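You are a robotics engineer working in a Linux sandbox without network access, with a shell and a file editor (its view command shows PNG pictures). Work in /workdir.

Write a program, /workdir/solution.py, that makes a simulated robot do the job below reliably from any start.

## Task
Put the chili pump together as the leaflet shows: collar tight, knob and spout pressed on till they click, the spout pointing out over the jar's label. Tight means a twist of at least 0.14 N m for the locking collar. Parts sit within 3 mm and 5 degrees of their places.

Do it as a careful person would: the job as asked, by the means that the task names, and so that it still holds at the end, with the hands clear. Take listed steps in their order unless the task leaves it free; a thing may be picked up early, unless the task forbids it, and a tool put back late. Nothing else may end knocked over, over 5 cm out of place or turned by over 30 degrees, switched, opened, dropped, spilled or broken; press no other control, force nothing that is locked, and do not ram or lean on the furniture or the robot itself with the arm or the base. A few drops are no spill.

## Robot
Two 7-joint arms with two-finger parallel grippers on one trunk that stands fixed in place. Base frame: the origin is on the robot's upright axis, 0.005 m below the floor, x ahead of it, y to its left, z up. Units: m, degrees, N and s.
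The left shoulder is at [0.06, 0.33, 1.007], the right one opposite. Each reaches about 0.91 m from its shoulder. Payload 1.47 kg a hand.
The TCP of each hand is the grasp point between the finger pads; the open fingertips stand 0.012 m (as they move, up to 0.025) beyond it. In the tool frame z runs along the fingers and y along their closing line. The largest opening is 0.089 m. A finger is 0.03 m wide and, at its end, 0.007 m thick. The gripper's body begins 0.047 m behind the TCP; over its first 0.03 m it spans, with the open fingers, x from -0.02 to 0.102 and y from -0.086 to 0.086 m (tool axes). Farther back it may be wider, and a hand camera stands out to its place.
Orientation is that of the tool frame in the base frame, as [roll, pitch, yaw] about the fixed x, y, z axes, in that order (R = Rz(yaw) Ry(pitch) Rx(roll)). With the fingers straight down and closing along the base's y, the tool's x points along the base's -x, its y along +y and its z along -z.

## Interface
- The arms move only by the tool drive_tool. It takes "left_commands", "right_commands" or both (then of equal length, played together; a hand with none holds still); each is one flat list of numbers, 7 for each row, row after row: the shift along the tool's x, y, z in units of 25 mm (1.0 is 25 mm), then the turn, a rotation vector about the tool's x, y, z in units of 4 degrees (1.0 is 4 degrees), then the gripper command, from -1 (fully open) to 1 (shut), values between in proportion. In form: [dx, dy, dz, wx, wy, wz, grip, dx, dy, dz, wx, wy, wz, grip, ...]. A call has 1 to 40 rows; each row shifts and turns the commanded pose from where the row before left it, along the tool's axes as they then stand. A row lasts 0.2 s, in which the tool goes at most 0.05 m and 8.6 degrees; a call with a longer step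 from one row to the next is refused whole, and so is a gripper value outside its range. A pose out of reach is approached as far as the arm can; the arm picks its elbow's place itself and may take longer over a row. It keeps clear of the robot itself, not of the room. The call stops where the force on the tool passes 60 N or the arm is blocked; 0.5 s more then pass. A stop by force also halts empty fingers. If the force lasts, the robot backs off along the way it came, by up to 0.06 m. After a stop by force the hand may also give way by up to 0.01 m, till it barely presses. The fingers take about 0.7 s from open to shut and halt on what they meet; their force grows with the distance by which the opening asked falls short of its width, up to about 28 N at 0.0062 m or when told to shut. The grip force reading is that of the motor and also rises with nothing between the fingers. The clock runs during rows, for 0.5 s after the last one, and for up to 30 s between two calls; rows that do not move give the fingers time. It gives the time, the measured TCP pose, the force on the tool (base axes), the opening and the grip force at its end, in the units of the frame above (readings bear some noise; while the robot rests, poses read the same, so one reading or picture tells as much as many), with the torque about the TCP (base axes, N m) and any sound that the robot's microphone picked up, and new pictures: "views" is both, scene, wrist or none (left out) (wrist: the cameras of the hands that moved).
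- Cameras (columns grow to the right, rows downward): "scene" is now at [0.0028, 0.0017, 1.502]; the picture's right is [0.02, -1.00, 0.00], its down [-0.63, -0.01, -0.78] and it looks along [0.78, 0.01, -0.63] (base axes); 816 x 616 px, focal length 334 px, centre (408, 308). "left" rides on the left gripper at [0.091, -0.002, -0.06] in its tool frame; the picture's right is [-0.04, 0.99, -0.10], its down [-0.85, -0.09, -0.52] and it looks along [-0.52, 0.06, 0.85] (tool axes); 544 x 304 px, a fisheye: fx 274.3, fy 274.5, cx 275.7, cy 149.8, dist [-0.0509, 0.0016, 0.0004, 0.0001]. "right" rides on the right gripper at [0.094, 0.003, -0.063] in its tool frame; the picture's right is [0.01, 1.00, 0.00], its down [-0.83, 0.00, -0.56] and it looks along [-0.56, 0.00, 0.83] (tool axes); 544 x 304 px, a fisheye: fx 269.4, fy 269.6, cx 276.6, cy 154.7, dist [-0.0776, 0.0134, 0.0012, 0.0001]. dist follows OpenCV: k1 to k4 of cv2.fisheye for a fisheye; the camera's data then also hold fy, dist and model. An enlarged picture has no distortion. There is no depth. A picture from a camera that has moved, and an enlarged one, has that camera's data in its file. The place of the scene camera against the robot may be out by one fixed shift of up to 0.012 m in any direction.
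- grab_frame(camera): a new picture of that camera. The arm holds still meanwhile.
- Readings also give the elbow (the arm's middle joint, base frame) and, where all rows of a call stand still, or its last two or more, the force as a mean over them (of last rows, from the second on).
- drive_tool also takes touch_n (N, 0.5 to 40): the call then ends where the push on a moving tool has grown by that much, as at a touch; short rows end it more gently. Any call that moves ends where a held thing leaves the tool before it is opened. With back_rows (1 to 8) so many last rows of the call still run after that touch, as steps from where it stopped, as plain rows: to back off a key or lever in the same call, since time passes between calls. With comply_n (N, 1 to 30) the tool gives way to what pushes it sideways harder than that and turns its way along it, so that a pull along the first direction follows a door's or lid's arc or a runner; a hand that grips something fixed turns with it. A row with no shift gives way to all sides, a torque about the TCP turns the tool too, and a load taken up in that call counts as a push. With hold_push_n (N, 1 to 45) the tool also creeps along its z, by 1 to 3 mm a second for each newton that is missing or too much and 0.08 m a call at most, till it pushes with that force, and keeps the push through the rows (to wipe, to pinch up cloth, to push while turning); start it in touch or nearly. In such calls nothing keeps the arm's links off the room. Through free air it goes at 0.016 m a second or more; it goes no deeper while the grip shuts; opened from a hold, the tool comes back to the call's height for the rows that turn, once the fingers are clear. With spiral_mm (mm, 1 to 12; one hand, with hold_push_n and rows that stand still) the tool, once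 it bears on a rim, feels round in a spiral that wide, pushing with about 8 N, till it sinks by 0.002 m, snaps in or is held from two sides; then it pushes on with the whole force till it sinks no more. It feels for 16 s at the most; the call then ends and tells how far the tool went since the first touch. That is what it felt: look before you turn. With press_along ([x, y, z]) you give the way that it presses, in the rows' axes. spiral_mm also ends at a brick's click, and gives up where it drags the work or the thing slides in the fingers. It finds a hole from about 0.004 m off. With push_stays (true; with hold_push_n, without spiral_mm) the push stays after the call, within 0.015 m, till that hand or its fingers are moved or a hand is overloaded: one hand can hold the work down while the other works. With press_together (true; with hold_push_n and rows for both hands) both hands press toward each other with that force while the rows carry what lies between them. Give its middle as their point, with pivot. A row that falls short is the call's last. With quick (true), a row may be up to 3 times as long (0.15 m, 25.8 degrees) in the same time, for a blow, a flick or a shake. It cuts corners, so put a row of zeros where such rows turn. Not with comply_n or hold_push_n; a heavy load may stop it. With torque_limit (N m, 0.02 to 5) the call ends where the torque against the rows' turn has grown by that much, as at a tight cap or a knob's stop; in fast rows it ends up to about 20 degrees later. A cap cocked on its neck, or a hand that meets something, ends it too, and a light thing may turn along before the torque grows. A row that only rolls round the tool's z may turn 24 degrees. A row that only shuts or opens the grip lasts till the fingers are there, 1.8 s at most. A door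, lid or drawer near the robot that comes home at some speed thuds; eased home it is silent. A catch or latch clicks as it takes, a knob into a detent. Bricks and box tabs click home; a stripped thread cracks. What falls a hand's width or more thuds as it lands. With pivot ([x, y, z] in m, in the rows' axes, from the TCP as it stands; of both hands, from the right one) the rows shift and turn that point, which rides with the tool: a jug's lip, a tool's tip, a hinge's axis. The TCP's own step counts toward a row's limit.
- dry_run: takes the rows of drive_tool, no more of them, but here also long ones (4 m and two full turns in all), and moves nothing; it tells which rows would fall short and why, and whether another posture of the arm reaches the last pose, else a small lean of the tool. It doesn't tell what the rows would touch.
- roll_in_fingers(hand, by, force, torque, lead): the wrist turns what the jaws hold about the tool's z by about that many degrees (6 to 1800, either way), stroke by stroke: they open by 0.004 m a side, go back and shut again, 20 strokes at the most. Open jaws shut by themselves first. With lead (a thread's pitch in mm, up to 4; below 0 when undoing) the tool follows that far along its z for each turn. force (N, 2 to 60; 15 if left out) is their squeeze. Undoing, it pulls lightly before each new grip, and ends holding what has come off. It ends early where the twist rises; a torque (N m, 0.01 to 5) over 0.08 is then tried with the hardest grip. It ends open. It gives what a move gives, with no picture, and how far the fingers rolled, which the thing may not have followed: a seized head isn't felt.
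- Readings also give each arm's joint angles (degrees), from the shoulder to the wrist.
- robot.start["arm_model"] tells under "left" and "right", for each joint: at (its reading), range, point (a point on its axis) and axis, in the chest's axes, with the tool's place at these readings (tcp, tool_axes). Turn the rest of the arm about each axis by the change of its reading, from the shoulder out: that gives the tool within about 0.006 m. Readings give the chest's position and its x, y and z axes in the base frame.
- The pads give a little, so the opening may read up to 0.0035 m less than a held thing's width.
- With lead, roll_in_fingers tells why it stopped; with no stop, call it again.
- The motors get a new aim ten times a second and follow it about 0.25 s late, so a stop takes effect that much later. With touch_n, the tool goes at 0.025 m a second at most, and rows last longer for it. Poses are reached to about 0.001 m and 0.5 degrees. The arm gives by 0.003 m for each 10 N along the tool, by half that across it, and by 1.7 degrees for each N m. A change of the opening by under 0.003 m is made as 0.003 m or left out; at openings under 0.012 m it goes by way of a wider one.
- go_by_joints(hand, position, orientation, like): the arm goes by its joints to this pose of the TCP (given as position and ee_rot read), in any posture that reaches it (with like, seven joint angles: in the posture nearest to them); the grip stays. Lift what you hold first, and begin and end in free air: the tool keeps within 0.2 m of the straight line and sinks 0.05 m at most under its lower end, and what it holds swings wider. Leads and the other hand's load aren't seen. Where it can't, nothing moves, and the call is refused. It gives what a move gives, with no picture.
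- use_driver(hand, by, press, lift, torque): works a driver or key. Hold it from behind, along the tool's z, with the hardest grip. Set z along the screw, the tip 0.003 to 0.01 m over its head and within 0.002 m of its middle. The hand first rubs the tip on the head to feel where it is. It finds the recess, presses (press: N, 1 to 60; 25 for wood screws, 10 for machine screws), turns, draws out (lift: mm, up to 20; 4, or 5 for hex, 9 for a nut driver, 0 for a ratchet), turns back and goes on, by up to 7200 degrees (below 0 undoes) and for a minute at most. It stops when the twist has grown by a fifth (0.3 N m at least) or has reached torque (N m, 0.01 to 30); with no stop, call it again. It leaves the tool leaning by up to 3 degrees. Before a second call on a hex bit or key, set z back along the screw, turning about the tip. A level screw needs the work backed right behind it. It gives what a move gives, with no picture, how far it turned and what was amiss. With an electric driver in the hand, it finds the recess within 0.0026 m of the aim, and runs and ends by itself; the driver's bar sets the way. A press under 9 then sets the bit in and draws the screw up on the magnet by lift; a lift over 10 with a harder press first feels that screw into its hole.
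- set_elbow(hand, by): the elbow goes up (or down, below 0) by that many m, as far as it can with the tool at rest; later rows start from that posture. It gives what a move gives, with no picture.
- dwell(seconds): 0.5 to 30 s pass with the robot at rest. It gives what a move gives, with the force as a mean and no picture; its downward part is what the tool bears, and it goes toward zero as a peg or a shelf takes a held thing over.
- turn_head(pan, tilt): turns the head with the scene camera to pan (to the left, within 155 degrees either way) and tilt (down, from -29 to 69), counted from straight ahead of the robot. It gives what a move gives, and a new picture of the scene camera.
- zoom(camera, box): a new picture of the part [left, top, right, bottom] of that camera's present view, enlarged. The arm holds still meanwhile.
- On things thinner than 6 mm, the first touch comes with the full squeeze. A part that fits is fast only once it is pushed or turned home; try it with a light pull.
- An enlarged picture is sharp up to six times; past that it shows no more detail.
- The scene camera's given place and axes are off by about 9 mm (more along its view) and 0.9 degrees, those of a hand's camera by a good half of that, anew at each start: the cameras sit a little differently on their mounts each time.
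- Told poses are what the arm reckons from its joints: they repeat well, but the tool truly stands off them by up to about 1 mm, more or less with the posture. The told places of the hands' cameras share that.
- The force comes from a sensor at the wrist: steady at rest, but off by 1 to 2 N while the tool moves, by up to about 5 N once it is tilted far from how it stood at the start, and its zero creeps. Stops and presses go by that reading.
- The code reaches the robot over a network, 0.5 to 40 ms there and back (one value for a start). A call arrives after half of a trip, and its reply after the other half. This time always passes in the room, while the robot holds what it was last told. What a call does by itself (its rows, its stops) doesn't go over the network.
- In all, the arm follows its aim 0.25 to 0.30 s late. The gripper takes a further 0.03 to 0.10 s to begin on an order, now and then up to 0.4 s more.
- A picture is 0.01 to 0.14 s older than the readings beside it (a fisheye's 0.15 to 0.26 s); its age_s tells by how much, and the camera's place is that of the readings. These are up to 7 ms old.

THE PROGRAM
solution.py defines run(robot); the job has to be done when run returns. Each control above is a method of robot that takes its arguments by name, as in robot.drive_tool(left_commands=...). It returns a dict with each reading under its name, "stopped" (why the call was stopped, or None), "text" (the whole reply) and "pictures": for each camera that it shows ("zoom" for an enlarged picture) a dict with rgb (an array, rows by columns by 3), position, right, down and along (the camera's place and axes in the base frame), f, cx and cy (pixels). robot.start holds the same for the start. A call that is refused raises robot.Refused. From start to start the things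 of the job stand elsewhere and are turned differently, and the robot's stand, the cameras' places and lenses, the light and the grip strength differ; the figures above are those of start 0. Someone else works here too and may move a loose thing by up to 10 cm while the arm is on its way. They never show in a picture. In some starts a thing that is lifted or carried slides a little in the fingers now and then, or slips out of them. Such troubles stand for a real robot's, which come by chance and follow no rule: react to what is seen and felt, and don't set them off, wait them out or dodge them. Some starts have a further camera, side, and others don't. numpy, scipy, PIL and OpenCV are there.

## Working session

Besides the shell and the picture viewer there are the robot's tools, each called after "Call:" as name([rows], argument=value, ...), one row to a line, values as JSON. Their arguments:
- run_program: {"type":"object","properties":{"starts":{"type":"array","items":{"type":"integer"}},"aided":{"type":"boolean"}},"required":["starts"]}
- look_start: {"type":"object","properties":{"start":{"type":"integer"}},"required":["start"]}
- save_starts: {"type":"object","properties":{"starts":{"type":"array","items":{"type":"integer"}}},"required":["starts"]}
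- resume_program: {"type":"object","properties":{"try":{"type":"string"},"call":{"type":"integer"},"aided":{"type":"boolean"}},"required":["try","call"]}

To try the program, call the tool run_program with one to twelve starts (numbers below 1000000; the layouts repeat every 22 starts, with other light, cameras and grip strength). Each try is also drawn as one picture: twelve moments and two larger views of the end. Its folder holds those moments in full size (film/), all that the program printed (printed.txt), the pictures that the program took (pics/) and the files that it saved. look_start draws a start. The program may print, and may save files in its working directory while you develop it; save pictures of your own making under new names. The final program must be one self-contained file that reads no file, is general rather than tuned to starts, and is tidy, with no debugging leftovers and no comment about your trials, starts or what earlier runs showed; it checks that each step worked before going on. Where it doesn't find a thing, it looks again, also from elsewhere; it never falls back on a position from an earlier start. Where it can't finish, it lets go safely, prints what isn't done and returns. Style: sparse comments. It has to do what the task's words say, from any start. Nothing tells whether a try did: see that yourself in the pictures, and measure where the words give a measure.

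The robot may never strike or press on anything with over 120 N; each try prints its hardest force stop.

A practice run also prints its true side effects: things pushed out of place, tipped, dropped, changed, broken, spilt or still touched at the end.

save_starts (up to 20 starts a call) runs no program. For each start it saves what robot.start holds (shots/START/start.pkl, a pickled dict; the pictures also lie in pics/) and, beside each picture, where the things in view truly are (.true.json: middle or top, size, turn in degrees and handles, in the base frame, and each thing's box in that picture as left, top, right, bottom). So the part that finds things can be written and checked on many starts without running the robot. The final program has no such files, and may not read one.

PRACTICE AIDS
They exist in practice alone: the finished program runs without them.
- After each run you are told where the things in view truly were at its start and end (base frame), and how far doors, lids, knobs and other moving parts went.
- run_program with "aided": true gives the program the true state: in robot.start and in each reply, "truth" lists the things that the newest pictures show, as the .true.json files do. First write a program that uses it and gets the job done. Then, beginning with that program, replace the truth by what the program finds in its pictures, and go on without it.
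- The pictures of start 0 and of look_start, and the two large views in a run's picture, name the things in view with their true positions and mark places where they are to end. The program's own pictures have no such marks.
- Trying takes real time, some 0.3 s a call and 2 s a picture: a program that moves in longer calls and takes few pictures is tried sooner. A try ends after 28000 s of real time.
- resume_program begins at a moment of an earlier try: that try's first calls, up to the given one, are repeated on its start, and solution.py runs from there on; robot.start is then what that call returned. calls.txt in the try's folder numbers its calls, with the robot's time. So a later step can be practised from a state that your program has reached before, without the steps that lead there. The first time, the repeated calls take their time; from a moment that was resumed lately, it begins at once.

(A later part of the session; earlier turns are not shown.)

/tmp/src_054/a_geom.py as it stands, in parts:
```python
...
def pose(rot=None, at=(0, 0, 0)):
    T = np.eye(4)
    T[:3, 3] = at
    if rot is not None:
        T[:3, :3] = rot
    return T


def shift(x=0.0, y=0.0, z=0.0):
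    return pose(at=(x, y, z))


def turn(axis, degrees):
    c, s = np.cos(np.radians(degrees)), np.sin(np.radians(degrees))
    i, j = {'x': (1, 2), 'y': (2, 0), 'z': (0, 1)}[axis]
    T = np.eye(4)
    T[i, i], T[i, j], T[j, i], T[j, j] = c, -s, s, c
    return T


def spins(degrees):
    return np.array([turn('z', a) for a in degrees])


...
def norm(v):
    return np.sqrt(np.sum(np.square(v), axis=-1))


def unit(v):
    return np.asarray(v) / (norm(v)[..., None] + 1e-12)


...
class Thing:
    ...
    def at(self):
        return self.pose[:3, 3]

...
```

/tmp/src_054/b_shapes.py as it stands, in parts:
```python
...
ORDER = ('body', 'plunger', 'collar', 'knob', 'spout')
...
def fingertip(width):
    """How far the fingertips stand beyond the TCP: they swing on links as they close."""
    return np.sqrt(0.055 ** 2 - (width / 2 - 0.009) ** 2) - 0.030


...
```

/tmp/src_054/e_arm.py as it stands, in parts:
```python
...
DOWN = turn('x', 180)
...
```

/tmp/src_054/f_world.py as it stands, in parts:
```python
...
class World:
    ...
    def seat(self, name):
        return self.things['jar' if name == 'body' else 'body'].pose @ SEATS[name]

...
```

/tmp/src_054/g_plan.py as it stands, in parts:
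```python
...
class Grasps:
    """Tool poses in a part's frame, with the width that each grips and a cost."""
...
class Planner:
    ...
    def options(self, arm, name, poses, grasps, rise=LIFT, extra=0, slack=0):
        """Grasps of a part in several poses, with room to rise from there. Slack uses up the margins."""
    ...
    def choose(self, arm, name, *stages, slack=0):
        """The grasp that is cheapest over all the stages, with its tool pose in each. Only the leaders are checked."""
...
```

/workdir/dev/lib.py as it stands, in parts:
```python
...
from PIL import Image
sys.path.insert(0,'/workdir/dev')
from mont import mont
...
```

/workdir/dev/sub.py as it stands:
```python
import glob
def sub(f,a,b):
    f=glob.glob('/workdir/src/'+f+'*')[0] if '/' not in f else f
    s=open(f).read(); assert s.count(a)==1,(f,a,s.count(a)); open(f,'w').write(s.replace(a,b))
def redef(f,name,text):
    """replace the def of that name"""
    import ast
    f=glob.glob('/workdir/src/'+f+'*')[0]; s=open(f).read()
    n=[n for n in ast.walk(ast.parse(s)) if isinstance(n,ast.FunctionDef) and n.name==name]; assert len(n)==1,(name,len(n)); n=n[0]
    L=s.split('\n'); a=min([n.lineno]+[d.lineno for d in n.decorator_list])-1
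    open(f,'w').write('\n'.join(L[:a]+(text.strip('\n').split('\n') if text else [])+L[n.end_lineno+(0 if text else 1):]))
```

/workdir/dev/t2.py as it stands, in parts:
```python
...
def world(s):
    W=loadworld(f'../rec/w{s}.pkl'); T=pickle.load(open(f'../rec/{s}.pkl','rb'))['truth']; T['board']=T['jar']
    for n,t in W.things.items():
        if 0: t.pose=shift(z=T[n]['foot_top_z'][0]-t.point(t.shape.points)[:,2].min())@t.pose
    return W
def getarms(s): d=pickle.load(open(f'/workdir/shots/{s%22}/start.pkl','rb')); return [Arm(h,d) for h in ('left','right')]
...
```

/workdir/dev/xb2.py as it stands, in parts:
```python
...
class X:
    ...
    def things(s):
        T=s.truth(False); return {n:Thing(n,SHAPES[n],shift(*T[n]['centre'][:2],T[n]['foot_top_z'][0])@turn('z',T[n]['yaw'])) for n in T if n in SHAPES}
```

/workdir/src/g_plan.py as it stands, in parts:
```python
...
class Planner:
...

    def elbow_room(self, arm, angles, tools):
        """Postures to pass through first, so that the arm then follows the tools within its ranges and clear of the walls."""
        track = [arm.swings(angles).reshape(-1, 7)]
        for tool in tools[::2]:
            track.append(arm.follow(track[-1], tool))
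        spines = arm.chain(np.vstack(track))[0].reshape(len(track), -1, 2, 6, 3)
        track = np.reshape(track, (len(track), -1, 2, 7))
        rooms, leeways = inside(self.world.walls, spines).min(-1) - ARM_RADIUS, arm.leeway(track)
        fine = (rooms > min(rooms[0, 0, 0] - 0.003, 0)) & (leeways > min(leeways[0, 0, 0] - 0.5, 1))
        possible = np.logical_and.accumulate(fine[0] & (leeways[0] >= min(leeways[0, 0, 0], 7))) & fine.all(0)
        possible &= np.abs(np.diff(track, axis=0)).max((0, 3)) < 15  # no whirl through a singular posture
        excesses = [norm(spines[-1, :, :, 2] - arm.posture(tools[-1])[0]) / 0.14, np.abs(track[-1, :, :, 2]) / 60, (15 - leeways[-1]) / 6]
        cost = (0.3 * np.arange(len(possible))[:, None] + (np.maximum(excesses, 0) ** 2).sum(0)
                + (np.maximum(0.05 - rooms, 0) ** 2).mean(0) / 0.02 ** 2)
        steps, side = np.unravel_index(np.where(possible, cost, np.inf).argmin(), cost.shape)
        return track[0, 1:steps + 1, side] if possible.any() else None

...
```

```bash
cd /workdir; grep -n "advance spout" runs/056_start168/log.txt | head; awk '/advance spout/{f=1} f' runs/056_start168/log.txt | cut -c1-210 | sed -n 1,140p
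```

```text
355: 527.6  advance spout
375: 565.7  advance spout
411: 628.9  advance spout
460: 718.2  advance spout
486: 772.6  advance spout
604:1197.1  advance spout
626:1231.5  advance spout
 527.6  advance spout
 527.6   check -> body 0.80 [0.7656 0.1865 0.7591] lean 0.0@-145 x@153.4 tint 1.00  d060 0.1s
 527.6   check -> spout 0.92 [ 0.7    -0.1802  0.7676] lean 99.1@116 x@123.4 tint 1.00  d061 0.1s
 527.6   pick w061
 527.6   pick -> ('right', np.float64(6.94), '[ 0.6997 -0.1805  0.7858] lean 169.0@109 x@-64.0', '[ 0.6611 -0.0373  0.7887] lean 169.0@90 x@-90.0') 10.1s
 539.5   . r 2  [0.3404, -0.3306, 1.1467] [-179.8, 30.0, -131.9] F [0.7, -0.8, -0.4] M [0.09, 0.05, 0.08] w 0.0336
 539.5   travel right [ 0.7035 -0.1913  0.8447] lean 169.0@109 x@-64.0
 539.5    travel left [0.3403 0.3299 1.147 ] lean 160.0@-37 x@138.0
 547.3     . l 36  [0.3398, 0.3293, 1.1472] [178.1, 20.0, 137.7] F [0.5, -0.1, 0.0] M [0.02, 0.07, 0.0] w 0.0
 548.8    . l 2  [0.34, 0.3294, 1.1471] [178.2, 20.0, 138.2] F [0.4, -0.2, 0.0] M [0.02, 0.07, 0.01] w 0.0888
 549.9    . r 0 ('LIKE', array([-23., -50.,  -1., 134.,  28.,  86., 109.]), [-23.7, -49.8, -0.4, 133.9, 28.1, 86.3, 108.5]) [0.34, -0.331, 1.147] [-179.9, 30.0, -131.9] F [0.5, -0.7, 0.0] M [0.06, 0.04, 0.07] w
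 558.2    . r 39  [0.7035, -0.1912, 0.8442] [-178.9, 10.8, -64.3] F [0.4, -0.1, 0.3] M [0.0, 0.06, 0.02] w 0.0336
 558.2   check -> board 0.66 [ 0.6363 -0.0624  0.7419] lean 0.0@-54 x@-97.6 tint 1.00  d062 0.1s
 558.2   check -> spout 0.87 [ 0.6989 -0.1801  0.7675] lean 99.1@116 x@123.0 tint 1.00  d063 0.1s
 559.8   . r 4  [0.7005, -0.1866, 0.82] [-178.9, 10.8, -63.8] F [0.4, -0.1, -0.1] M [0.02, 0.07, 0.02] w 0.0336
 563.0   . r 13 {'touch_n': 5} [0.6979, -0.1806, 0.786] [-178.7, 11.3, -63.7] F [0.2, -0.2, 0.2] M [0.02, 0.04, 0.01] w 0.0336
 564.1   . r 2  [0.6985, -0.1802, 0.7859] [-178.6, 11.2, -63.7] F [0.5, -0.2, -0.1] M [0.06, 0.05, 0.01] w 0.0221
 565.7   . r 6  [0.6987, -0.1801, 0.822] [-178.6, 11.3, -63.7] F [0.2, -0.1, 0.2] M [0.01, 0.03, 0.01] w 0.0 stopped in row 6 (right hand): the held thing left the tool
 565.7    TROUBLE in look_at_load the spout is not in the fingers
 565.7  let_go 
 565.7  advance spout
 565.7   check -> body 0.87 [0.7662 0.1861 0.7592] lean 0.0@-39 x@153.5 tint 1.00  d064 0.1s
 565.7   check -> spout 0.22 [ 0.7001 -0.1755  0.806 ] lean 102.7@115 x@113.3 tint 1.00  d065 0.1s
 565.7   travel right [ 0.3399 -0.3301  1.147 ] lean 150.0@48 x@-132.1
 574.5    . r 40  [0.3445, -0.3272, 1.1462] [-179.6, 29.5, -131.2] F [0.5, -0.6, -0.3] M [0.08, 0.04, 0.05] w 0.0
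 575.7    . r 3  [0.3399, -0.3293, 1.1471] [-179.9, 29.9, -131.9] F [0.5, -0.7, -0.1] M [0.08, 0.05, 0.07] w 0.0
 577.2   . r 2  [0.3399, -0.3293, 1.1473] [180.0, 29.9, -132.3] F [0.6, -0.5, -0.1] M [0.06, 0.06, 0.06] w 0.0888
 577.2   check -> spout 0.12 [ 0.6918 -0.177   0.8024] lean 98.9@118 x@123.7 tint 1.00  d066 0.1s
 577.2   check -> spout 0.08 [ 0.694  -0.1775  0.8004] lean 94.3@114 x@131.6 tint 1.00  d067 0.1s
 577.2    best_guess -> spout odd0 [ 0.66 -0.17  0.74] h=None 0.67   1.6s
 577.2    check -> spout 0.87 [ 0.7083 -0.1822  0.7676] lean 98.8@121 x@128.6 tint 1.00  d068 0.1s
 577.2   seek -> 0.87 old 0.166 1.7s
 577.2   pick w068
 577.2   pick -> ('right', np.float64(6.63), '[ 0.7042 -0.1759  0.7826] lean 178.4@78 x@121.6', '[ 0.6613 -0.03    0.7857] lean 179.0@90 x@90.0') 7.0s
 587.5   . r 2  [0.3399, -0.3293, 1.1472] [180.0, 29.9, -132.3] F [0.7, -0.6, -0.2] M [0.08, 0.06, 0.08] w 0.034
 587.5   travel right [ 0.7038 -0.1776  0.8426] lean 178.4@78 x@121.6
 596.2    . r 40  [0.577, -0.2299, 1.0343] [-176.5, -10.8, 32.6] F [0.3, 0.1, 0.2] M [-0.02, 0.05, 0.01] w 0.034
 603.6    . r 34  [0.7042, -0.1767, 0.8432] [178.8, -1.2, 121.5] F [0.1, 0.3, -0.1] M [-0.03, 0.02, 0.0] w 0.034
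 603.6   check -> board 0.68 [ 0.6363 -0.0614  0.7441] lean 0.0@-21 x@-97.7 tint 1.00  d069 0.1s
 603.6   check -> spout 0.90 [ 0.7081 -0.1819  0.7676] lean 98.9@121 x@127.3 tint 1.00  d070 0.1s
 605.2   . r 4  [0.7033, -0.1767, 0.8175] [178.8, -1.2, 121.5] F [0.5, 0.2, 0.1] M [-0.03, 0.1, 0.0] w 0.034
 608.3   . r 13 {'touch_n': 5} [0.7031, -0.1763, 0.7831] [179.5, -1.0, 121.5] F [0.2, 0.4, 0.0] M [-0.05, 0.04, 0.01] w 0.034
 609.6   . r 2  [0.703, -0.1763, 0.7832] [179.5, -1.0, 121.5] F [-0.1, 0.2, 0.1] M [-0.06, 0.04, 0.0] w 0.0221
 611.4   . r 6  [0.7033, -0.1761, 0.8176] [179.5, -1.0, 121.5] F [0.5, 0.2, -0.8] M [-0.04, 0.06, 0.0] w 0.0221
 611.4   look_at_load -> 0.86 [ 0.7075 -0.1824  0.8021] lean 99.1@121 x@125.5  d071 0.1s
 611.4   place w071
 611.4   place -> ('[ 0.661  -0.0291  0.7862] lean 178.8@101 x@90.4', np.False_) 5.4s
 611.4   set_down 
 611.4    travel right [ 0.661  -0.0291  0.8212] lean 178.8@101 x@90.4
 621.1     . r 18  [0.6608, -0.029, 0.8218] [180.0, -1.2, 90.4] F [0.1, 0.3, -0.9] M [-0.06, 0.02, 0.01] w 0.0221
 621.1    look_at_load -> 0.87 [ 0.6609 -0.0362  0.8057] lean 98.6@90 x@92.1  d072 0.1s
 624.8    . r 18 {'touch_n': 4} [0.6612, -0.0291, 0.7832] [180.0, -1.2, 90.4] F [0.3, 0.3, 0.1] M [-0.04, 0.02, 0.01] w 0.0221 stopped in row 15 (right hand): TOUCH
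 625.9    . r 5 {'touch_n': 4} [0.6614, -0.0291, 0.7832] [-179.9, -1.2, 90.4] F [0.2, 0.2, 0.3] M [-0.03, 0.03, 0.01] w 0.0221 stopped in row 3 (right hand): TOUCH
 627.0   . r 2  [0.6614, -0.0291, 0.7832] [-179.9, -1.2, 90.4] F [0.2, 0.3, 0.0] M [-0.04, 0.05, 0.01] w 0.034
 628.9   . r 7  [0.6612, -0.0306, 0.8431] [-179.9, -1.2, 90.4] F [0.2, 0.2, -0.4] M [-0.02, 0.05, 0.0] w 0.034
 628.9  advance -> ('spout', False, array([  0.2763,  -0.1148,  98.6383, -62.0499])) 15.3s
 628.9  advance spout
 628.9   check -> body 0.87 [0.7661 0.1861 0.7595] lean 0.0@-40 x@153.4 tint 1.00  d073 0.1s
 628.9   check -> spout 0.85 [ 0.6611 -0.0363  0.7675] lean 99.3@90 x@96.4 tint 1.00  d074 0.1s
 628.9   pick w074
 628.9   pick -> ('left', np.float64(3.96), '[ 0.6607 -0.0137  0.7847] lean 150.7@-88 x@-90.5', '[0.7633 0.2267 0.896 ] lean 110.0@-27 x@153.4') 0.2s
 630.7   . l 2  [0.3396, 0.3294, 1.1472] [178.1, 20.0, 138.2] F [0.6, -0.4, 0.1] M [0.06, 0.09, 0.01] w 0.034
 630.7   travel left [0.6598 0.0157 0.8371] lean 150.7@-88 x@-90.5
 630.7    travel right [ 0.3399 -0.3301  1.147 ] lean 150.0@48 x@-132.1
 639.4     . r 40  [0.4684, -0.2118, 1.0798] [-161.4, 1.1, -43.9] F [0.8, -0.4, 0.2] M [0.03, 0.13, 0.05] w 0.034
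 645.4     . r 27  [0.3426, -0.3309, 1.1491] [179.7, 29.6, -131.9] F [0.9, -0.7, -0.1] M [0.09, 0.11, 0.1] w 0.034
 646.3     . r 2  [0.3399, -0.3299, 1.1471] [-179.9, 29.9, -132.2] F [0.7, -0.8, 0.0] M [0.09, 0.09, 0.09] w 0.034
 647.6    . r 2  [0.34, -0.3299, 1.1472] [-179.9, 29.9, -132.2] F [0.9, -0.7, -0.2] M [0.08, 0.1, 0.09] w 0.0888
 656.3    . l 40  [0.5763, 0.0979, 1.0703] [160.5, -16.5, -28.0] F [0.6, 0.1, 0.2] M [0.0, 0.07, -0.01] w 0.034
 663.3    . l 32  [0.6589, 0.0153, 0.8375] [-179.1, -29.1, -90.4] F [0.6, 0.0, 0.2] M [0.0, 0.06, -0.01] w 0.034
 663.3   check -> board 0.72 [ 0.636  -0.0615  0.7441] lean 0.0@-39 x@-97.8 tint 1.00  d075 0.1s
 663.3   check -> spout 0.86 [ 0.6611 -0.037   0.7673] lean 99.0@90 x@97.5 tint 1.00  d076 0.1s
 664.9   . l 4  [0.6593, 0.0019, 0.8151] [-178.5, -29.2, -90.7] F [0.4, 0.1, 0.2] M [-0.01, 0.05, 0.0] w 0.034
 668.0   . l 13 {'touch_n': 5} [0.6622, -0.0146, 0.7843] [-178.6, -29.1, -90.1] F [0.1, 0.4, 0.1] M [-0.06, 0.0, 0.02] w 0.034
 669.3   . l 2  [0.6623, -0.0147, 0.7843] [-178.5, -29.2, -90.2] F [0.1, 0.1, 0.2] M [-0.06, -0.01, 0.02] w 0.0221
 671.1   . l 6  [0.6626, -0.0144, 0.8192] [-178.6, -29.1, -90.2] F [0.1, 0.1, -0.7] M [-0.03, -0.01, 0.02] w 0.0221
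 671.1   look_at_load -> 0.80 [ 0.6632 -0.0366  0.8024] lean 99.2@91 x@99.6  d077 0.1s
 671.1   place w077
 671.1   place -> ('[0.7637 0.2261 0.8957] lean 110.0@-26 x@151.4', np.True_) 0.0s
 671.1   travel left [0.7637 0.2261 1.0157] lean 110.0@-26 x@151.4
 680.2    . l 40  [0.7117, 0.1032, 1.0061] [137.9, -11.8, 33.7] F [0.4, 0.3, -0.6] M [0.0, 0.05, -0.02] w 0.0221
 688.8    . l 40  [0.7628, 0.2257, 1.016] [177.2, 69.8, 151.0] F [0.3, 0.3, -0.6] M [-0.01, 0.05, -0.03] w 0.0221
 689.7    . l 2  [0.7627, 0.2256, 1.0162] [177.2, 69.8, 151.0] F [0.3, 0.3, -0.5] M [-0.01, 0.05, -0.03] w 0.0221
 689.7   check -> body 0.79 [0.7673 0.1869 0.7587] lean 0.0@75 x@153.5 tint 1.00  d078 0.1s
 689.7   place w078
 689.7   place -> ('[0.7647 0.2269 0.8949] lean 110.0@-26 x@151.5', np.True_) 0.0s
 689.7   travel left [0.7647 0.2269 0.9239] lean 110.0@-26 x@151.5
 693.6    . l 15  [0.7653, 0.2271, 0.9238] [178.4, 70.0, 152.1] F [0.5, 0.4, -0.6] M [-0.02, 0.05, -0.06] w 0.0221
 693.6   align 
 695.1    . l 4  [0.7648, 0.2278, 0.9261] [176.7, 70.1, 146.4] F [0.2, 0.0, -0.8] M [-0.02, 0.0, 0.01] w 0.0221
 695.1   align -> [0.7647 0.2275 0.8971] lean 110.0@-30 x@146.6 d079 0.3s
 695.1   sink 
 699.5    . l 21 {'touch_n': 3.5} [0.7641, 0.2267, 0.8981] [176.4, 69.9, 146.2] F [0.7, 0.7, 0.4] M [-0.06, 0.02, -0.08] w 0.0221 stopped in row 18 (left hand): TOUCH
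 700.7    . l 7 {'touch_n': 3.5} [0.7643, 0.2267, 0.8981] [176.4, 69.9, 146.2] F [0.7, 0.7, 0.8] M [-0.07, 0.0, -0.07] w 0.0221 stopped in row 4 (left hand): TOUCH
 700.7    bear 
 703.2     . l 10 {'hold_push_n': 13} [0.7653, 0.2268, 0.8978] [176.1, 70.9, 145.7] F [-3.3, 0.3, 11.5] M [-0.17, -0.08, -0.05] w 0.0221
 705.8     . l 10 {'hold_push_n': 21} [0.7654, 0.2268, 0.8976] [176.7, 71.2, 146.2] F [-3.5, -0.5, 19.6] M [-0.24, -0.21, -0.06] w 0.0221
 708.3     . l 10 {'hold_push_n': 29} [0.7653, 0.2272, 0.8952] [177.8, 71.4, 147.3] F [-4.0, 0.3, 29.0] M [-0.66, -0.14, -0.19] w 0.0216
 710.9     . l 10 {'hold_push_n': 29} [0.7654, 0.227, 0.8954] [177.6, 70.8, 147.4] F [-0.4, -0.6, 29.7] M [-0.64, -0.25, -0.03] w 0.0216
 713.4     . l 10 {'hold_push_n': 29} [0.7654, 0.227, 0.8955] [177.4, 70.4, 147.2] F [1.6, -1.1, 29.9] M [-0.79, -0.24, -0.04] w 0.0216
 715.1     . l 6 {'hold_push_n': 1} [0.7653, 0.2268, 0.8959] [177.5, 69.7, 147.4] F [1.9, -0.1, 2.2] M [-0.18, 0.02, 0.09] w 0.0216
 715.1   sink -> (True, np.float64(-0.0012)) 0.0s
 716.2   . l 2  [0.7645, 0.228, 0.896] [176.5, 69.8, 146.3] F [0.9, 0.5, 3.1] M [-0.06, -0.01, 0.05] w 0.0343
 718.2   . l 7  [0.7157, 0.2552, 0.9152] [176.5, 69.6, 146.2] F [0.5, 0.2, -0.2] M [-0.01, 0.0, -0.03] w 0.0343
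 718.2  advance -> ('spout', False, array([ 0.0009, -0.0013,  0.3386,  0.2139])) 2.4s
 718.2  advance spout
 718.2   check -> body 0.83 [0.7657 0.1857 0.7603] lean 0.0@71 x@153.3 tint 1.00  d080 0.1s
 718.2   gauge -> True 0.60 [0.0004 0.0022 5.1375 1.6612]  d081 0.9s
 718.2   straddle 
 718.2   press 
 720.8    . l 2  [0.7159, 0.255, 0.9151] [176.5, 69.6, 146.1] F [0.4, 0.2, -0.2] M [-0.02, 0.0, -0.03] w 0.0
 720.8    travel left [0.7896 0.2308 0.9905] lean 159.0@-0 x@0.0
 729.4     . l 40  [0.778, 0.2348, 0.9911] [163.5, -22.7, 26.5] F [0.3, -0.2, -0.2] M [0.02, 0.03, 0.02] w 0.0
 732.5     . l 13  [0.7895, 0.2316, 0.9904] [180.0, -21.1, 0.1] F [0.2, 0.1, 0.3] M [-0.01, 0.04, 0.0] w 0.0
 733.8    . l 3  [0.7886, 0.2293, 0.9724] [180.0, -21.1, 0.1] F [0.2, 0.3, 0.3] M [-0.04, 0.04, -0.01] w 0.0
 735.5    . l 8 {'touch_n': 4} [0.7896, 0.2302, 0.9667] [179.9, -21.4, 0.1] F [0.0, -0.1, 0.8] M [-0.01, 0.06, 0.01] w 0.0 stopped in row 6 (left hand): TOUCH
 736.6    . l 6 {'touch_n': 4} [0.789, 0.2306, 0.9667] [179.9, -21.2, 0.1] F [0.0, 0.2, 0.7] M [-0.02, 0.03, 0.0] w 0.0 stopped in row 3 (left hand): TOUCH
 736.6    snap 
 739.5     . l 12 {'hold_push_n': 8} [0.7874, 0.2273, 0.9666] [179.9, -21.2, 0.1] F [0.4, 1.2, 8.6] M [-0.06, 0.09, -0.03] w 0.0
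 742.5     . l 12 {'hold_push_n': 16} [0.7879, 0.2294, 0.9658] [-179.9, -21.8, 0.1] F [0.6, 2.7, 15.7] M [0.03, 0.06, -0.03] w 0.0
 745.4     . l 12 {'hold_push_n': 24} [0.7874, 0.2287, 0.9657] [-179.9, -22.5, 0.2] F [1.0, 4.0, 23.8] M [0.1, 0.08, -0.01] w 0.0
 748.3     . l 12 {'hold_push_n': 31} [0.7874, 0.2288, 0.9653] [-179.8, -23.2, 0.3] F [2.2, 5.5, 31.1] M [0.14, 0.05, -0.01] w 0.0
 751.7     . l 12 {'hold_push_n': 36} [0.7878, 0.2264, 0.9669] [-179.7, -23.7, 0.3] F [0.5, 0.6, 3.0] M [0.01, 0.07, 0.0] w 0.0 stopped in row 12 (left hand): the arm was blocked
 755.2     . l 12 {'hold_push_n': 39} [0.7896, 0.2271, 0.9667] [-179.9, -26.4, 0.4] F [-0.6, -0.5, 3.5] M [-0.02, 0.09, 0.0] w 0.0 stopped in row 12 (left hand): the arm was blocked
 758.6     . l 12 {'hold_push_n': 39} [0.7912, 0.2262, 0.9668] [179.7, -29.3, 0.5] F [-1.4, -0.1, 3.6] M [-0.04, 0.11, -0.01] w 0.0 stopped in row 12 (left hand): the arm was blocked
 762.0     . l 12 {'hold_push_n': 45} [0.7923, 0.2254, 0.9659] [179.1, -32.8, 0.9] F [-2.1, -0.3, 3.6] M [-0.03, 0.13, -0.02] w 0.0 stopped in row 12 (left hand): the arm was blocked
 765.5     . l 12 {'hold_push_n': 45} [0.7936, 0.2259, 0.9642] [178.1, -36.4, 1.5] F [-1.4, -0.6, 3.4] M [-0.01, 0.1, 0.03] w 0.0 stopped in row 12 (left hand): the arm was blocked
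 768.9     . l 12 {'hold_push_n': 45} [0.7936, 0.2253, 0.9586] [176.7, -40.3, 2.4] F [-1.7, 0.0, 2.6] M [-0.05, 0.04, -0.01] w 0.0 stopped in row 12 (left hand): the arm was blocked (hand on something outside)
 770.6     . l 6 {'hold_push_n': np.float64(1.3)} [0.7944, 0.2262, 0.9598] [176.8, -40.3, 2.4] F [-0.1, -0.2, 0.0] M [0.02, 0.02, 0.02] w 0.0
 772.6    . l 7  [0.7946, 0.2268, 0.9997] [176.8, -40.3, 2.4] F [0.7, 0.0, 0.0] M [0.0, 0.08, 0.0] w 0.0
 772.6  advance -> ('spout', False, array([0.0006, 0.0015, 5.1382, 1.8819])) 1.5s
 772.6  advance spout
 772.6   check -> body 0.36 [0.7741 0.1871 0.7616] lean 0.0@141 x@154.3 tint 1.00  d082 0.1s
 772.6   travel left [0.3403 0.3299 1.147 ] lean 160.0@-37 x@138.0
 773.8    . l 0 ('LIKE', array([ 26.,  31., -21.,  90.,  12.,  21.,   3.]), [25.4, 30.5, -20.3, 89.9, 11.8, 21.2, 3.4]) [0.795, 0.2272, 0.9997] [176.9, -40.3, 2.4] F [0.3, 0.1, 0.1] M [0.0, 0.06, -0.01] w 0.0
 774.7    . l 0 ('LIKE', array([ 17.,  29., -10.,  90.,   1.,  21.,  11.]), [16.7, 29.3, -9.9, 90.2, 0.1, 20.6, 11.0]) [0.7945, 0.2271, 0.9991] [176.9, -40.3, 2.4] F [0.4, 0.3, 0.0] M [-0.03, 0.05, -0.01] w 0.0
 783.3    . l 40  [0.3398, 0.3302, 1.1472] [178.3, 20.0, 138.0] F [0.6, 0.5, 0.0] M [-0.06, 0.08, -0.02] w 0.0
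 784.2    . l 2  [0.3399, 0.3301, 1.1471] [178.3, 19.9, 137.9] F [0.5, 0.4, 0.0] M [-0.05, 0.06, -0.02] w 0.0
 785.9   . l 2  [0.3399, 0.3302, 1.1471] [178.3, 19.9, 137.9] F [0.6, 0.4, 0.0] M [-0.05, 0.08, -0.02] w 0.0883
 785.9   check -> body 0.72 [0.7781 0.1863 0.7602] lean 0.0@-105 x@148.5 tint 1.00  d083 0.1s
```

```bash
cd /workdir; cat src/b_shapes.py; ls runs/055_start168 | head -20
```

```text
# Each part's frame has z up as assembled. The label, the nipple and the spout lie toward -y.
JAR_HEIGHT = 0.125
LIP, PLATE_UNDER, PLATE_TOP, BARREL_TOP = 0.103, 0.109, 0.112, 0.162
BARREL_Y, NIPPLE_Y = 0.025, -0.035
NIPPLE_FOOT, NIPPLE_TOP = 0.117, 0.130
SOCKET = 0.006  # half the depth of the knob's and the spout's
BOARD_HALF, BOARD_TOP = (0.125, 0.09), 0.010
BOARD_PEGS = ((0.0175, 0.028, 0.020, 0.045), (0.0058, 0.026, 0.095, 0.050), (0.005, 0.034, 0.095, -0.015))
ORDER = ('body', 'plunger', 'collar', 'knob', 'spout')
ROUND = ('plunger', 'collar', 'knob')
ON_ITS_SIDE = [turn('y', 99), turn('y', -99)]  # how the spout lies
# The body's place is given against the jar, the others' against the body.
SEATS = {'body': shift(z=JAR_HEIGHT - PLATE_UNDER), 'plunger': shift(0, BARREL_Y, 0.113),
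         'collar': shift(0, BARREL_Y, 0.149), 'knob': shift(0, BARREL_Y, 0.200), 'spout': shift(0, NIPPLE_Y, NIPPLE_FOOT)}
# How far above its place a part begins to enter.
ENTRY = {'body': PLATE_UNDER, 'plunger': 0.050, 'collar': 0.063, 'knob': 0.012, 'spout': 0.013}
SPOUT_PATH = np.array([(0, y, z) for y, z in [
    (0, 24), (0, 44.3), (-1.1, 49.3), (-4.1, 53.3), (-8.5, 55.8), (-13.5, 56.2),
    (-53.4, 51.1), (-57.1, 50), (-60.1, 47.9), (-62.4, 45), (-63.7, 41.5), (-66, 30)]]) / 1000


def jar_shape():
    shape = Shape(0.003).block((-0.048, 0.048), (-0.068, 0.068), (0, 0.003))
    shape.rectangle(0.0498, 0.0698, 0.1245, corner=0.006).rectangle(0.0479, 0.0679, 0.1245, corner=0.006)
    shape.rectangle(0.05, 0.07, 0.0005, corner=0.006)
    for s in (-1, 1):
        shape.block((s * 0.0498, s * 0.0479), (-0.067, 0.067), (0, 0.1245))
        shape.block((-0.047, 0.047), (s * 0.0698, s * 0.0679), (0, 0.1245))
        for t in (-1, 1):
            shape.rod((s * 0.045, t * 0.065, 0.003), (s * 0.045, t * 0.065, 0.122), 0.005)
    return shape.trimmed(0.007)


def body_shape():
    shape = Shape(0.004).block((-0.0277, 0.0277), (-0.0517, 0.0477), (0, 0.0137))
    shape.rectangle(0.0277, 0.0497, 0.0005, -0.002).rectangle(0.0277, 0.0497, 0.0137, -0.002)
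    shape.rod((0, BARREL_Y, 0.014), (0, BARREL_Y, LIP), 0.016).rod((0, NIPPLE_Y, 0.014), (0, NIPPLE_Y, LIP), 0.007)
    shape.block((-0.046, 0.046), (-0.066, 0.066), (LIP, PLATE_UNDER))
    shape.block((-0.0517, 0.0517), (-0.0717, 0.0717), (PLATE_UNDER + 0.0003, PLATE_TOP - 0.0003))
    shape.rectangle(0.0517, 0.0717, PLATE_UNDER + 0.0003).rectangle(0.0517, 0.0717, PLATE_TOP - 0.0003)
    shape.spacing = 0.002
    shape.drum(0.016, PLATE_TOP, BARREL_TOP, 0, BARREL_Y).ring(0.0128, BARREL_TOP, 0, BARREL_Y)
    shape.spacing = 0.0015
    shape.drum(0.011, PLATE_TOP, NIPPLE_FOOT, 0, NIPPLE_Y)
    shape.rod((0, NIPPLE_Y, NIPPLE_FOOT), (0, NIPPLE_Y, NIPPLE_TOP - 0.001), 0.006)
    return shape.ring(0.006, NIPPLE_FOOT, 0, NIPPLE_Y).ring(0.0057, NIPPLE_TOP, 0, NIPPLE_Y).trimmed(0.003)


def plunger_shape():
    shape = Shape(0.002).drum(0.012, 0.0005, 0.010).drum(0.012, 0.042, 0.045)
    shape.rod((0, 0, 0.010), (0, 0, 0.042), 0.0085, False)
    return shape.rod((0, 0, 0.045), (0, 0, 0.099), 0.004).ring(0.0036, 0.0996)


def collar_shape():
    return Shape(0.002).drum(0.022, 0, 0.019).ring(0.0046, 0.019).ring(0.017, 0)


def knob_shape():
    return Shape(0.002).drum(0.018, 0, 0.0175).rod((0, 0, 0.0175), (0, 0, 0.022), 0.011, False).ring(0.005, 0)


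def spout_shape():
    shape = Shape(0.002).drum(0.011, 0, 0.020).ring(0.0077, 0).rod((0, 0, 0.02), (0, 0, 0.024), 0.006, False)
    for a, b in zip(SPOUT_PATH, SPOUT_PATH[1:]):
        shape.rod(a, b, 0.00495)
    return shape


def board_shape():
    shape = Shape(0.006).block((-0.1245, 0.1245), (-0.0895, 0.0895), (0, BOARD_TOP - 0.0003))
    shape.rectangle(0.1245, 0.0895, BOARD_TOP - 0.001, corner=0.006).rectangle(0.1245, 0.0895, 0, corner=0.006)
    shape.spacing = 0.003
    for radius, top, x, y in BOARD_PEGS:
        shape.drum(radius, BOARD_TOP, top, x, y)
    return shape.trimmed(0.007)


def leaflet_shape():
    shape = Shape(0.008).block((-0.21, 0.21), (0.002, 0.19), (0, 0.002))
    sheet = shift(z=0.002) @ turn('x', 60)
    shape.solid(sheet @ shift(0, 0.151, -0.002), (0.21, 0.151, 0.002))
    for x, top in ((-0.21, 0.302), (-0.105, 0.27), (0, 0.27), (0.105, 0.27), (0.21, 0.302)):
        shape.line(*apply(sheet, [(x, 0, 0), (x, top, 0)]))
    for y in (0, 0.302):
        shape.line(*apply(sheet, [(-0.21, y, 0), (0.21, y, 0)]))
    return shape.line((0.21, 0, 0.002), (0.21, 0.19, 0.002)).line((-0.21, 0.19, 0.002), (0.21, 0.19, 0.002))


def fingertip(width):
    """How far the fingertips stand beyond the TCP: they swing on links as they close."""
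    return np.sqrt(0.055 ** 2 - (width / 2 - 0.009) ** 2) - 0.030


def finger_outline(width):
    shape, tip = Shape(0.0011), fingertip(width)
    for s in (-1, 1):
        pad, plate, back = s * width / 2, s * (width / 2 + 0.00691), s * (width / 2 + 0.01391)
        shape.block((-0.014, 0.015), (pad + s * 0.0003, plate), (tip - 0.044, tip - 0.0015))
        shape.line((-0.01434, pad, tip - 0.036), (-0.01434, pad, tip - 0.006))
        shape.line((-0.011, pad, tip - 0.00036), (0.011, pad, tip - 0.00036))
        shape.line((0.01607, plate, tip - 0.014), (0.01607, plate, tip - 0.004))
        shape.line((0.015, pad + s * 0.0025, tip - 0.0003), (0.015, pad + s * 0.006, tip - 0.0003))
        shape.line((0.008, back, tip - 0.028), (0.008, back, tip - 0.012))
        shape.line((0.007, pad + s * 0.010, tip - 0.0092), (0.007, pad + s * 0.0135, tip - 0.0092))
    return shape


SHAPES = {'jar': jar_shape(), 'body': body_shape(), 'plunger': plunger_shape(), 'collar': collar_shape(),
          'knob': knob_shape(), 'spout': spout_shape(), 'board': board_shape(), 'leaflet': leaflet_shape()}
SHAPES['pump'] = SHAPES['jar'].joined(SHAPES['body'], SEATS['body'])
calls.txt
film
film.png
pics
printed.txt
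solution.py
```

```bash
cd /workdir; cp -r src /tmp/src_055; cat > /tmp/e.py <<'EOF'
import sys; sys.path.insert(0,'/workdir/dev')
from sub import *
sub('g_','''    def elbow_room(self, arm, angles, tools):''','''    def astride(self, seat, slack=0):
        """The best way to grip the seated spout's bend from above, with the fingertips on its shoulder."""
        grasps = Grasps([(shift(z=0.027) @ turn('x', lean) @ shift(y=0.00025 * lean) @ spin @ DOWN @ shift(z=-fingertip(0.01)),
                          0.01, abs(lean - 20) / 30) for lean in range(-15, 56, 5) for spin in spins((90, -90))])
        return min((self.choose(arm, 'spout', self.options(arm, 'spout', seat[None], grasps, 0, 0, slack), slack=slack)
                    for arm in self.arms), key=lambda choice: choice.cost)

    def elbow_room(self, arm, angles, tools):''')
EOF
python /tmp/e.py; cd dev; cat > t8.py <<'EOF'
from t2 import *
for s in range(22):
    arms=getarms(s); W=world(s); P=Planner(W,arms); out=f'{s:2} {W.things["jar"].at.round(2)} '
    J=W.things['jar'].pose.copy(); near=min(arms,key=lambda a:norm((a.shoulder-J[:3,3])[:2])); u=unit((near.shoulder-J[:3,3])*[1,1,0])
    for d in (-.02,-.01,0,.01,.02,.03):
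        W.things['jar'].pose=shift(*d*u)@J; W.fitted=[]
        for n in ORDER: W.things[n].pose=W.seat(n); W.fitted.append(n)
        out+=' | '+' '.join(f'{P.astride(W.seat("spout"),k).cost:4.1f}' for k in (0,.5,1))
    c=P.astride(W.seat('spout'),0)
    print(out,flush=True)
EOF
python t8.py
```

```text
 0 [0.64 0.18 0.74]  |  0.7  0.7  0.7 |  0.6  0.6  0.6 |  0.5  0.5  0.5 |  0.4  0.4  0.4 |  0.4  0.4  0.4 |  0.3  0.3  0.3
 1 [0.67 0.22 0.74]  |  0.6  0.6  0.6 |  0.4  0.4  0.4 |  0.3  0.3  0.3 |  0.2  0.2  0.2 |  0.2  0.2  0.2 |  0.2  0.2  0.2
 2 [0.69 0.16 0.74]  |  0.2  0.2  0.2 |  0.2  0.2  0.2 |  0.2  0.2  0.2 |  0.2  0.2  0.2 |  0.2  0.2  0.2 |  0.2  0.2  0.2
 3 [0.62 0.02 0.74]  |  1.0  1.0  1.0 |  0.9  0.9  0.9 |  0.8  0.8  0.8 |  0.7  0.7  0.7 |  0.6  0.6  0.6 |  0.5  0.5  0.5
 4 [0.72 0.15 0.74]  |  inf  5.4  5.4 |  inf  5.2  1.9 |  1.6  1.6  1.6 |  1.2  1.2  1.2 |  1.0  1.0  1.0 |  0.8  0.8  0.8
 5 [0.64 0.25 0.75]  |  0.2  0.2  0.2 |  0.2  0.2  0.2 |  0.2  0.2  0.2 |  0.2  0.2  0.2 |  0.2  0.2  0.2 |  0.2  0.2  0.2
 6 [0.66 0.2  0.74]  |  0.2  0.2  0.2 |  0.2  0.2  0.2 |  0.2  0.2  0.2 |  0.2  0.2  0.2 |  0.2  0.2  0.2 |  0.2  0.2  0.2
 7 [0.64 0.13 0.74]  |  0.1  0.1  0.1 |  0.1  0.1  0.1 |  0.1  0.1  0.1 |  0.1  0.1  0.1 |  0.1  0.1  0.1 |  0.1  0.1  0.1
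 8 [0.53 0.41 0.74]  |  0.2  0.2  0.2 |  0.2  0.2  0.2 |  0.2  0.2  0.2 |  0.2  0.2  0.2 |  0.2  0.2  0.2 |  0.2  0.2  0.2
 9 [0.73 0.16 0.73]  |  0.2  0.2  0.2 |  0.2  0.2  0.2 |  0.2  0.2  0.2 |  0.2  0.2  0.2 |  0.2  0.2  0.2 |  0.2  0.2  0.2
10 [0.69 0.16 0.74]  |  1.4  1.4  1.4 |  1.2  1.2  1.2 |  1.0  1.0  1.0 |  0.9  0.9  0.9 |  0.8  0.8  0.8 |  0.7  0.7  0.7
11 [0.62 0.01 0.74]  |  0.1  0.1  0.1 |  0.1  0.1  0.1 |  0.1  0.1  0.1 |  0.1  0.1  0.1 |  0.1  0.1  0.1 |  0.1  0.1  0.1
12 [0.66 0.18 0.74]  |  0.1  0.1  0.1 |  0.1  0.1  0.1 |  0.1  0.1  0.1 |  0.1  0.1  0.1 |  0.1  0.1  0.1 |  0.2  0.2  0.2
13 [0.62 0.05 0.73]  |  0.7  0.7  0.7 |  0.5  0.5  0.5 |  0.4  0.4  0.4 |  0.3  0.3  0.3 |  0.3  0.3  0.3 |  0.2  0.2  0.2
14 [0.75 0.19 0.74]  |  inf  inf  inf |  inf  inf  inf |  inf  inf  inf |  inf  inf  inf |  inf  5.3  5.3 |  1.7  1.7  1.7
15 [0.67 0.03 0.74]  |  1.8  1.8  1.8 |  1.6  1.6  1.6 |  1.4  1.4  1.4 |  1.1  1.1  1.1 |  1.0  1.0  1.0 |  0.9  0.9  0.9
16 [0.66 0.13 0.74]  |  0.9  0.9  0.9 |  0.9  0.9  0.9 |  0.8  0.8  0.8 |  0.7  0.7  0.7 |  0.7  0.7  0.7 |  0.6  0.6  0.6
17 [0.66 0.33 0.73]  |  0.7  0.7  0.7 |  0.7  0.7  0.7 |  0.6  0.6  0.6 |  0.5  0.5  0.5 |  0.5  0.5  0.5 |  0.4  0.4  0.4
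18 [0.68 0.2  0.74]  |  1.0  1.0  1.0 |  0.9  0.9  0.9 |  0.8  0.8  0.8 |  0.7  0.7  0.7 |  0.7  0.7  0.7 |  0.6  0.6  0.6
19 [0.72 0.15 0.74]  |  inf  5.4  5.4 |  inf  5.1  5.1 |  1.7  1.7  1.7 |  1.5  1.5  1.5 |  1.1  1.1  1.1 |  0.9  0.9  0.9Traceback (most recent call last):
  File "/workdir/dev/t8.py", line 3, in <module>
    arms=getarms(s); W=world(s); P=Planner(W,arms); out=f'{s:2} {W.things["jar"].at.round(2)} '
                       ~~~~~^^^
  File "/workdir/dev/t2.py", line 6, in world
    W=loadworld(f'../rec/w{s}.pkl'); T=pickle.load(open(f'../rec/{s}.pkl','rb'))['truth']; T['board']=T['jar']
  File "/workdir/dev/t2.py", line 4, in loadworld
    w=pickle.load(open(f,'rb')); W=World(); W.things={n:make(n,T) for n,T in w['things'].items()}; W.table,W.fitted=w['table'],list(w['fitted']); W.walls=W.table[W.table[:,2]<0]; W.w=w; return W
                  ~~~~^^^^^^^^
FileNotFoundError: [Errno 2] No such file or directory: '../rec/w20.pkl'
```

```bash
cd /workdir; cat dev/nip.py | head -30; python dev/nip.py '054*' | cut -c1-200; python dev/nip.py '053*' | cut -c1-200
```

```text
"""moments during the collar's nip in logged runs"""
import glob,re,sys,numpy as np
num=lambda s: np.array([float(x) for x in re.findall(r'-?\d+\.?\d*', s)])
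for d in sorted(glob.glob(f'/workdir/runs/{sys.argv[1]}')):
    try: L=open(d+'/log.txt').read().split('\n')
    except FileNotFoundError: continue
    out=[];on=False;yaw=[];xy=[]
    for l in L:
        if ' tighten' in l: on=True
        if 'advance knob' in l: on=False
        if not on: continue
        m=re.search(r"check -> body [\d.]+ \[([^\]]*)\].* x@(-?[\d.]+)",l)
        if m: yaw.append(float(m[2])); xy.append(num(m[1])[:2]); out+=['|'] if out and out[-1]!='|' else []
        m=re.search(r"\. [lr] 3 \{'hold_push_n': (\d+)\}.* F \[([^\]]*)\] M \[([^\]]*)\]",l)
        if m: out.append(f"{num(m[3])[2]*100:.0f}")
    if yaw: print(d.split('/')[-1],f"turn {(yaw[-1]-yaw[0]+180)%360-180:.0f} slid {np.linalg.norm(xy[-1]-xy[0])*1000:.0f}",' '.join(out))
054_start152 turn -2 slid 9 10 17 19 18 19 23 20 21 21 43 |
054_start153 turn 1 slid 11 10 19 20 23 22 24 |
054_start154 turn -1 slid 6 5 14 19 20 22 22 23 22 24 |
054_start155 turn 0 slid 2 11 13 17 15 18 20 21 21 19 33 |
054_start156 turn -1 slid 6 12 20 18 22 23 24 |
054_start157 turn -1 slid 1 14 18 18 19 20 20 23 20 31 |
054_start158 turn 0 slid 3 17 19 22 25 27 |
054_start159 turn -4 slid 6 5 17 18 20 22 22 24 |
054_start160 turn -2 slid 7 5 6 7 1 -7 -9 7 15 19 19 21 23 24 24 | 21 32 |
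054_start161 turn -1 slid 3 11 18 11 20 24 |
054_start162 turn -0 slid 3 10 15 19 20 21 22 23 25 |
054_start163 turn -2 slid 5 10 21 |
053_start1005 turn 0 slid 1 18 22 23 25 |
053_start1008 turn -0 slid 2 11 14 12 9 5 3 -5 18 20 22 25 28 |
053_start1012 turn -1 slid 5 4 17 20 21 23 23 23 24 27 |
053_start1039 turn -6 slid 4 15 17 20 23 24 26 |
053_start1047 turn -1 slid 3 11 14 14 19 20 21 24 |
053_start1068 turn -0 slid 2 10 16 16 19 22 18 10 23 |
053_start1097 turn -0 slid 2 16 18 18 22 21 19 18 17 50 |
053_start1099 turn 1 slid 3 16 18 19 23 23 26 |
053_start1104 turn 0 slid 3 8 11 20 21 18 23 27 |
053_start1117 turn -0 slid 1 13 15 17 19 20 22 25 |
053_start142 turn -0 slid 1 17 18 20 20 24 22 25 |
```

```bash
cd /workdir; for d in runs/045* runs/046* runs/053* runs/054* runs/056*; do echo -n "$(basename $d) "; awk '/advance plunger/{exit} /sink ->|spiral|advance -> \(.body., True/' $d/log.txt | sed -e 's/np.float64//; s/array//' | awk '{ if ($0 ~ /spiral/) printf "SPIRAL "; else {$1=""; $NF=""; printf "%s", $0} }'; echo; done | cut -c1-170
```

```text
045_start128  sink -> (True, (0.0009))  advance -> ('body', True, ([0.0002, 0.0005, 0.3 , 0.51 ])) 
045_start129  sink -> (True, (0.0004))  advance -> ('body', True, ([ 0.0003, 0.0012, 0.3529, -0.2339])) 
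045_start130  sink -> (True, (0.0007))  advance -> ('body', True, ([0.0004, 0.0005, 0.1599, 0.1374])) 
045_start131  sink -> (True, (0.0003))  advance -> ('body', True, ([ 0.0006, 0.0002, 0.5301, -0.264 ])) 
045_start132  sink -> (True, (0.0009))  advance -> ('body', True, ([ 0.0009, 0.0009, 0.0601, -0.1822])) 
045_start133  sink -> (True, (-0.0))  advance -> ('body', True, ([ 0.0003, 0.001 , 0.1228, -0.2953])) 
045_start134  sink -> (True, (0.0003))  advance -> ('body', True, ([ 0.0009, 0.0007, 0.2572, -0.0584])) 
045_start135  sink -> (True, (0.0009))  advance -> ('body', True, ([0.0002, 0.0009, 0.1443, 0.0646])) 
045_start136  sink -> (True, (0.0005))  advance -> ('body', True, ([ 0.0019, 0.0023, 0.3887, -0.2187])) 
045_start137  sink -> (True, (0.0008))  advance -> ('body', True, ([ 0.0007, 0.001 , 0.3542, -0.1958])) 
045_start138  sink -> (True, (0.0007))  advance -> ('body', True, ([0.0001, 0.001 , 0.2277, 0.3093])) 
045_start139  sink -> (True, (0.001))  advance -> ('body', True, ([0.0003, 0.0007, 0.3895, 0.134 ])) 
046_start140  sink -> (True, (0.0))  advance -> ('body', True, ([0.0002, 0.0009, 0.1333, 0.1755])) 
046_start141  sink -> (True, (0.0004))  advance -> ('body', True, ([ 0.0005, 0.0012, 0.6155, -0.1792])) 
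046_start142  sink -> (True, (0.0006))  advance -> ('body', True, ([0.0005, 0.001 , 0.575 , 0.0842])) 
046_start143  sink -> (True, (0.0008))  advance -> ('body', True, ([0.001 , 0.0004, 0.6958, 0.3091])) 
046_start144  sink -> (True, (0.0008))  advance -> ('body', True, ([0.0006, 0.0016, 0.4832, 0.1143])) 
046_start145  sink -> (True, (0.0007))  advance -> ('body', True, ([ 0.0006, -0.0004, 0.2641, 0.0217])) 
046_start146  sink -> (True, (0.0016))  advance -> ('body', True, ([ 0.001 , 0.0008, 0.8569, -0.0858])) 
046_start147  sink -> (True, (0.0002))  advance -> ('body', True, ([0.0006, 0.0007, 0.1595, 0.1242])) 
046_start148  sink -> (True, (0.0004))  advance -> ('body', True, ([ 0.0005, 0.0005, 0.3921, -0.2348])) 
046_start149  sink -> (True, (0.0008))  advance -> ('body', True, ([0.0009, 0.0009, 0.0599, 0.1746])) 
046_start150 
046_start151 
053_start1005  sink -> (True, (0.0001))  advance -> ('body', True, ([0. , 0.001 , 0.0216, 0.1787])) 
053_start1008  sink -> (True, (0.0001))  advance -> ('body', True, ([0.0005, 0.0003, 0.2298, 0.0817])) 
053_start1012  sink -> (True, (0.0009))  advance -> ('body', True, ([ 0.0004, 0.0011, 0.0935, -0.676 ])) 
053_start1039  sink -> (True, (0.0008))  advance -> ('body', True, ([ 0.0007, 0.0007, 0.366 , -0.1803])) 
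053_start1047  sink -> (True, (0.0012))  advance -> ('body', True, ([0.0004, 0.0009, 0.2533, 0.0818])) 
053_start1068  sink -> (True, (0.0009))  advance -> ('body', True, ([ 0.0002, 0.0011, 0.3851, -0.0284])) 
053_start1097  sink -> (True, (0.0011))  advance -> ('body', True, ([ 0.0006, 0.001 , 0.3067, -0.5424])) 
053_start1099  sink -> (True, (0.0004))  advance -> ('body', True, ([ 0.0004, 0.0011, 0.1511, -0.0399])) 
053_start1104  sink -> (True, (-0.0006))  advance -> ('body', True, ([ 0.002 , 0.002 , 0.4832, -0.1028])) 
053_start1117  sink -> (True, (0.0006))  advance -> ('body', True, ([ 0.0008, 0.0009, 0.3224, -0.497 ])) 
053_start142  sink -> (True, (0.001))  advance -> ('body', True, ([ 0.0005, 0.0011, 0.5883, -0.3539])) 
053_start150  sink -> (True, (0.0004))  advance -> ('body', True, ([ 0.0008, 0.0011, 0.1106, -0.5687])) 
054_start152  sink -> (True, (0.0004))  advance -> ('body', True, ([ 0.0007, 0.0013, 0.3835, -0.1627])) 
054_start153  sink -> (True, (0.0013))  advance -> ('body', True, ([ 0.0008, 0.002 , 0.0452, -0.0919])) 
054_start154  sink -> (True, (0.0006))  advance -> ('body', True, ([ 0.0007, 0.0007, 0.1171, -0.3822])) 
054_start155  sink -> (True, (0.0005))  advance -> ('body', True, ([ 0.0007, 0.0013, 0.2949, -0.206 ])) 
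054_start156  sink -> (True, (0.0006))  advance -> ('body', True, ([ 0.0007, 0.0009, 0.7741, -0.1318])) 
054_start157  sink -> (True, (0.0009))  advance -> ('body', True, ([ 0.0008, 0.0001, 0.3309, -0.3066])) 
054_start158  sink -> (True, (0.0008))  advance -> ('body', True, ([ 0.0005, 0.0021, 0.8393, -0.0379])) 
054_start159  sink -> (True, (0.0009))  advance -> ('body', True, ([ 0.0007, 0.0013, 0.5039, -0.3478])) 
054_start160  sink -> (True, (0.0014))  advance -> ('body', True, ([0.0005, 0.0007, 0.2643, 0.2784])) 
054_start161  sink -> (True, (0.0005))  advance -> ('body', True, ([ 0.0011, 0.0003, 0.1402, -1.0425])) 
054_start162  sink -> (True, (0.0068))  advance -> ('body', True, ([0.0001, 0.0012, 0.3259, 0.2701])) 
054_start163  sink -> (True, (-0.0002))  advance -> ('body', True, ([ 0.0005, 0.0014, 0.508 , -0.2546])) 
056_start168  sink -> (True, (0.001))  advance -> ('body', True, ([0.001 , 0.0008, 0.1469, 0.2358])) 
056_start175  sink -> (True, (0.0004))  advance -> ('body', True, ([ 0.0003, 0.0013, 0.0454, -0.1003])) 
```

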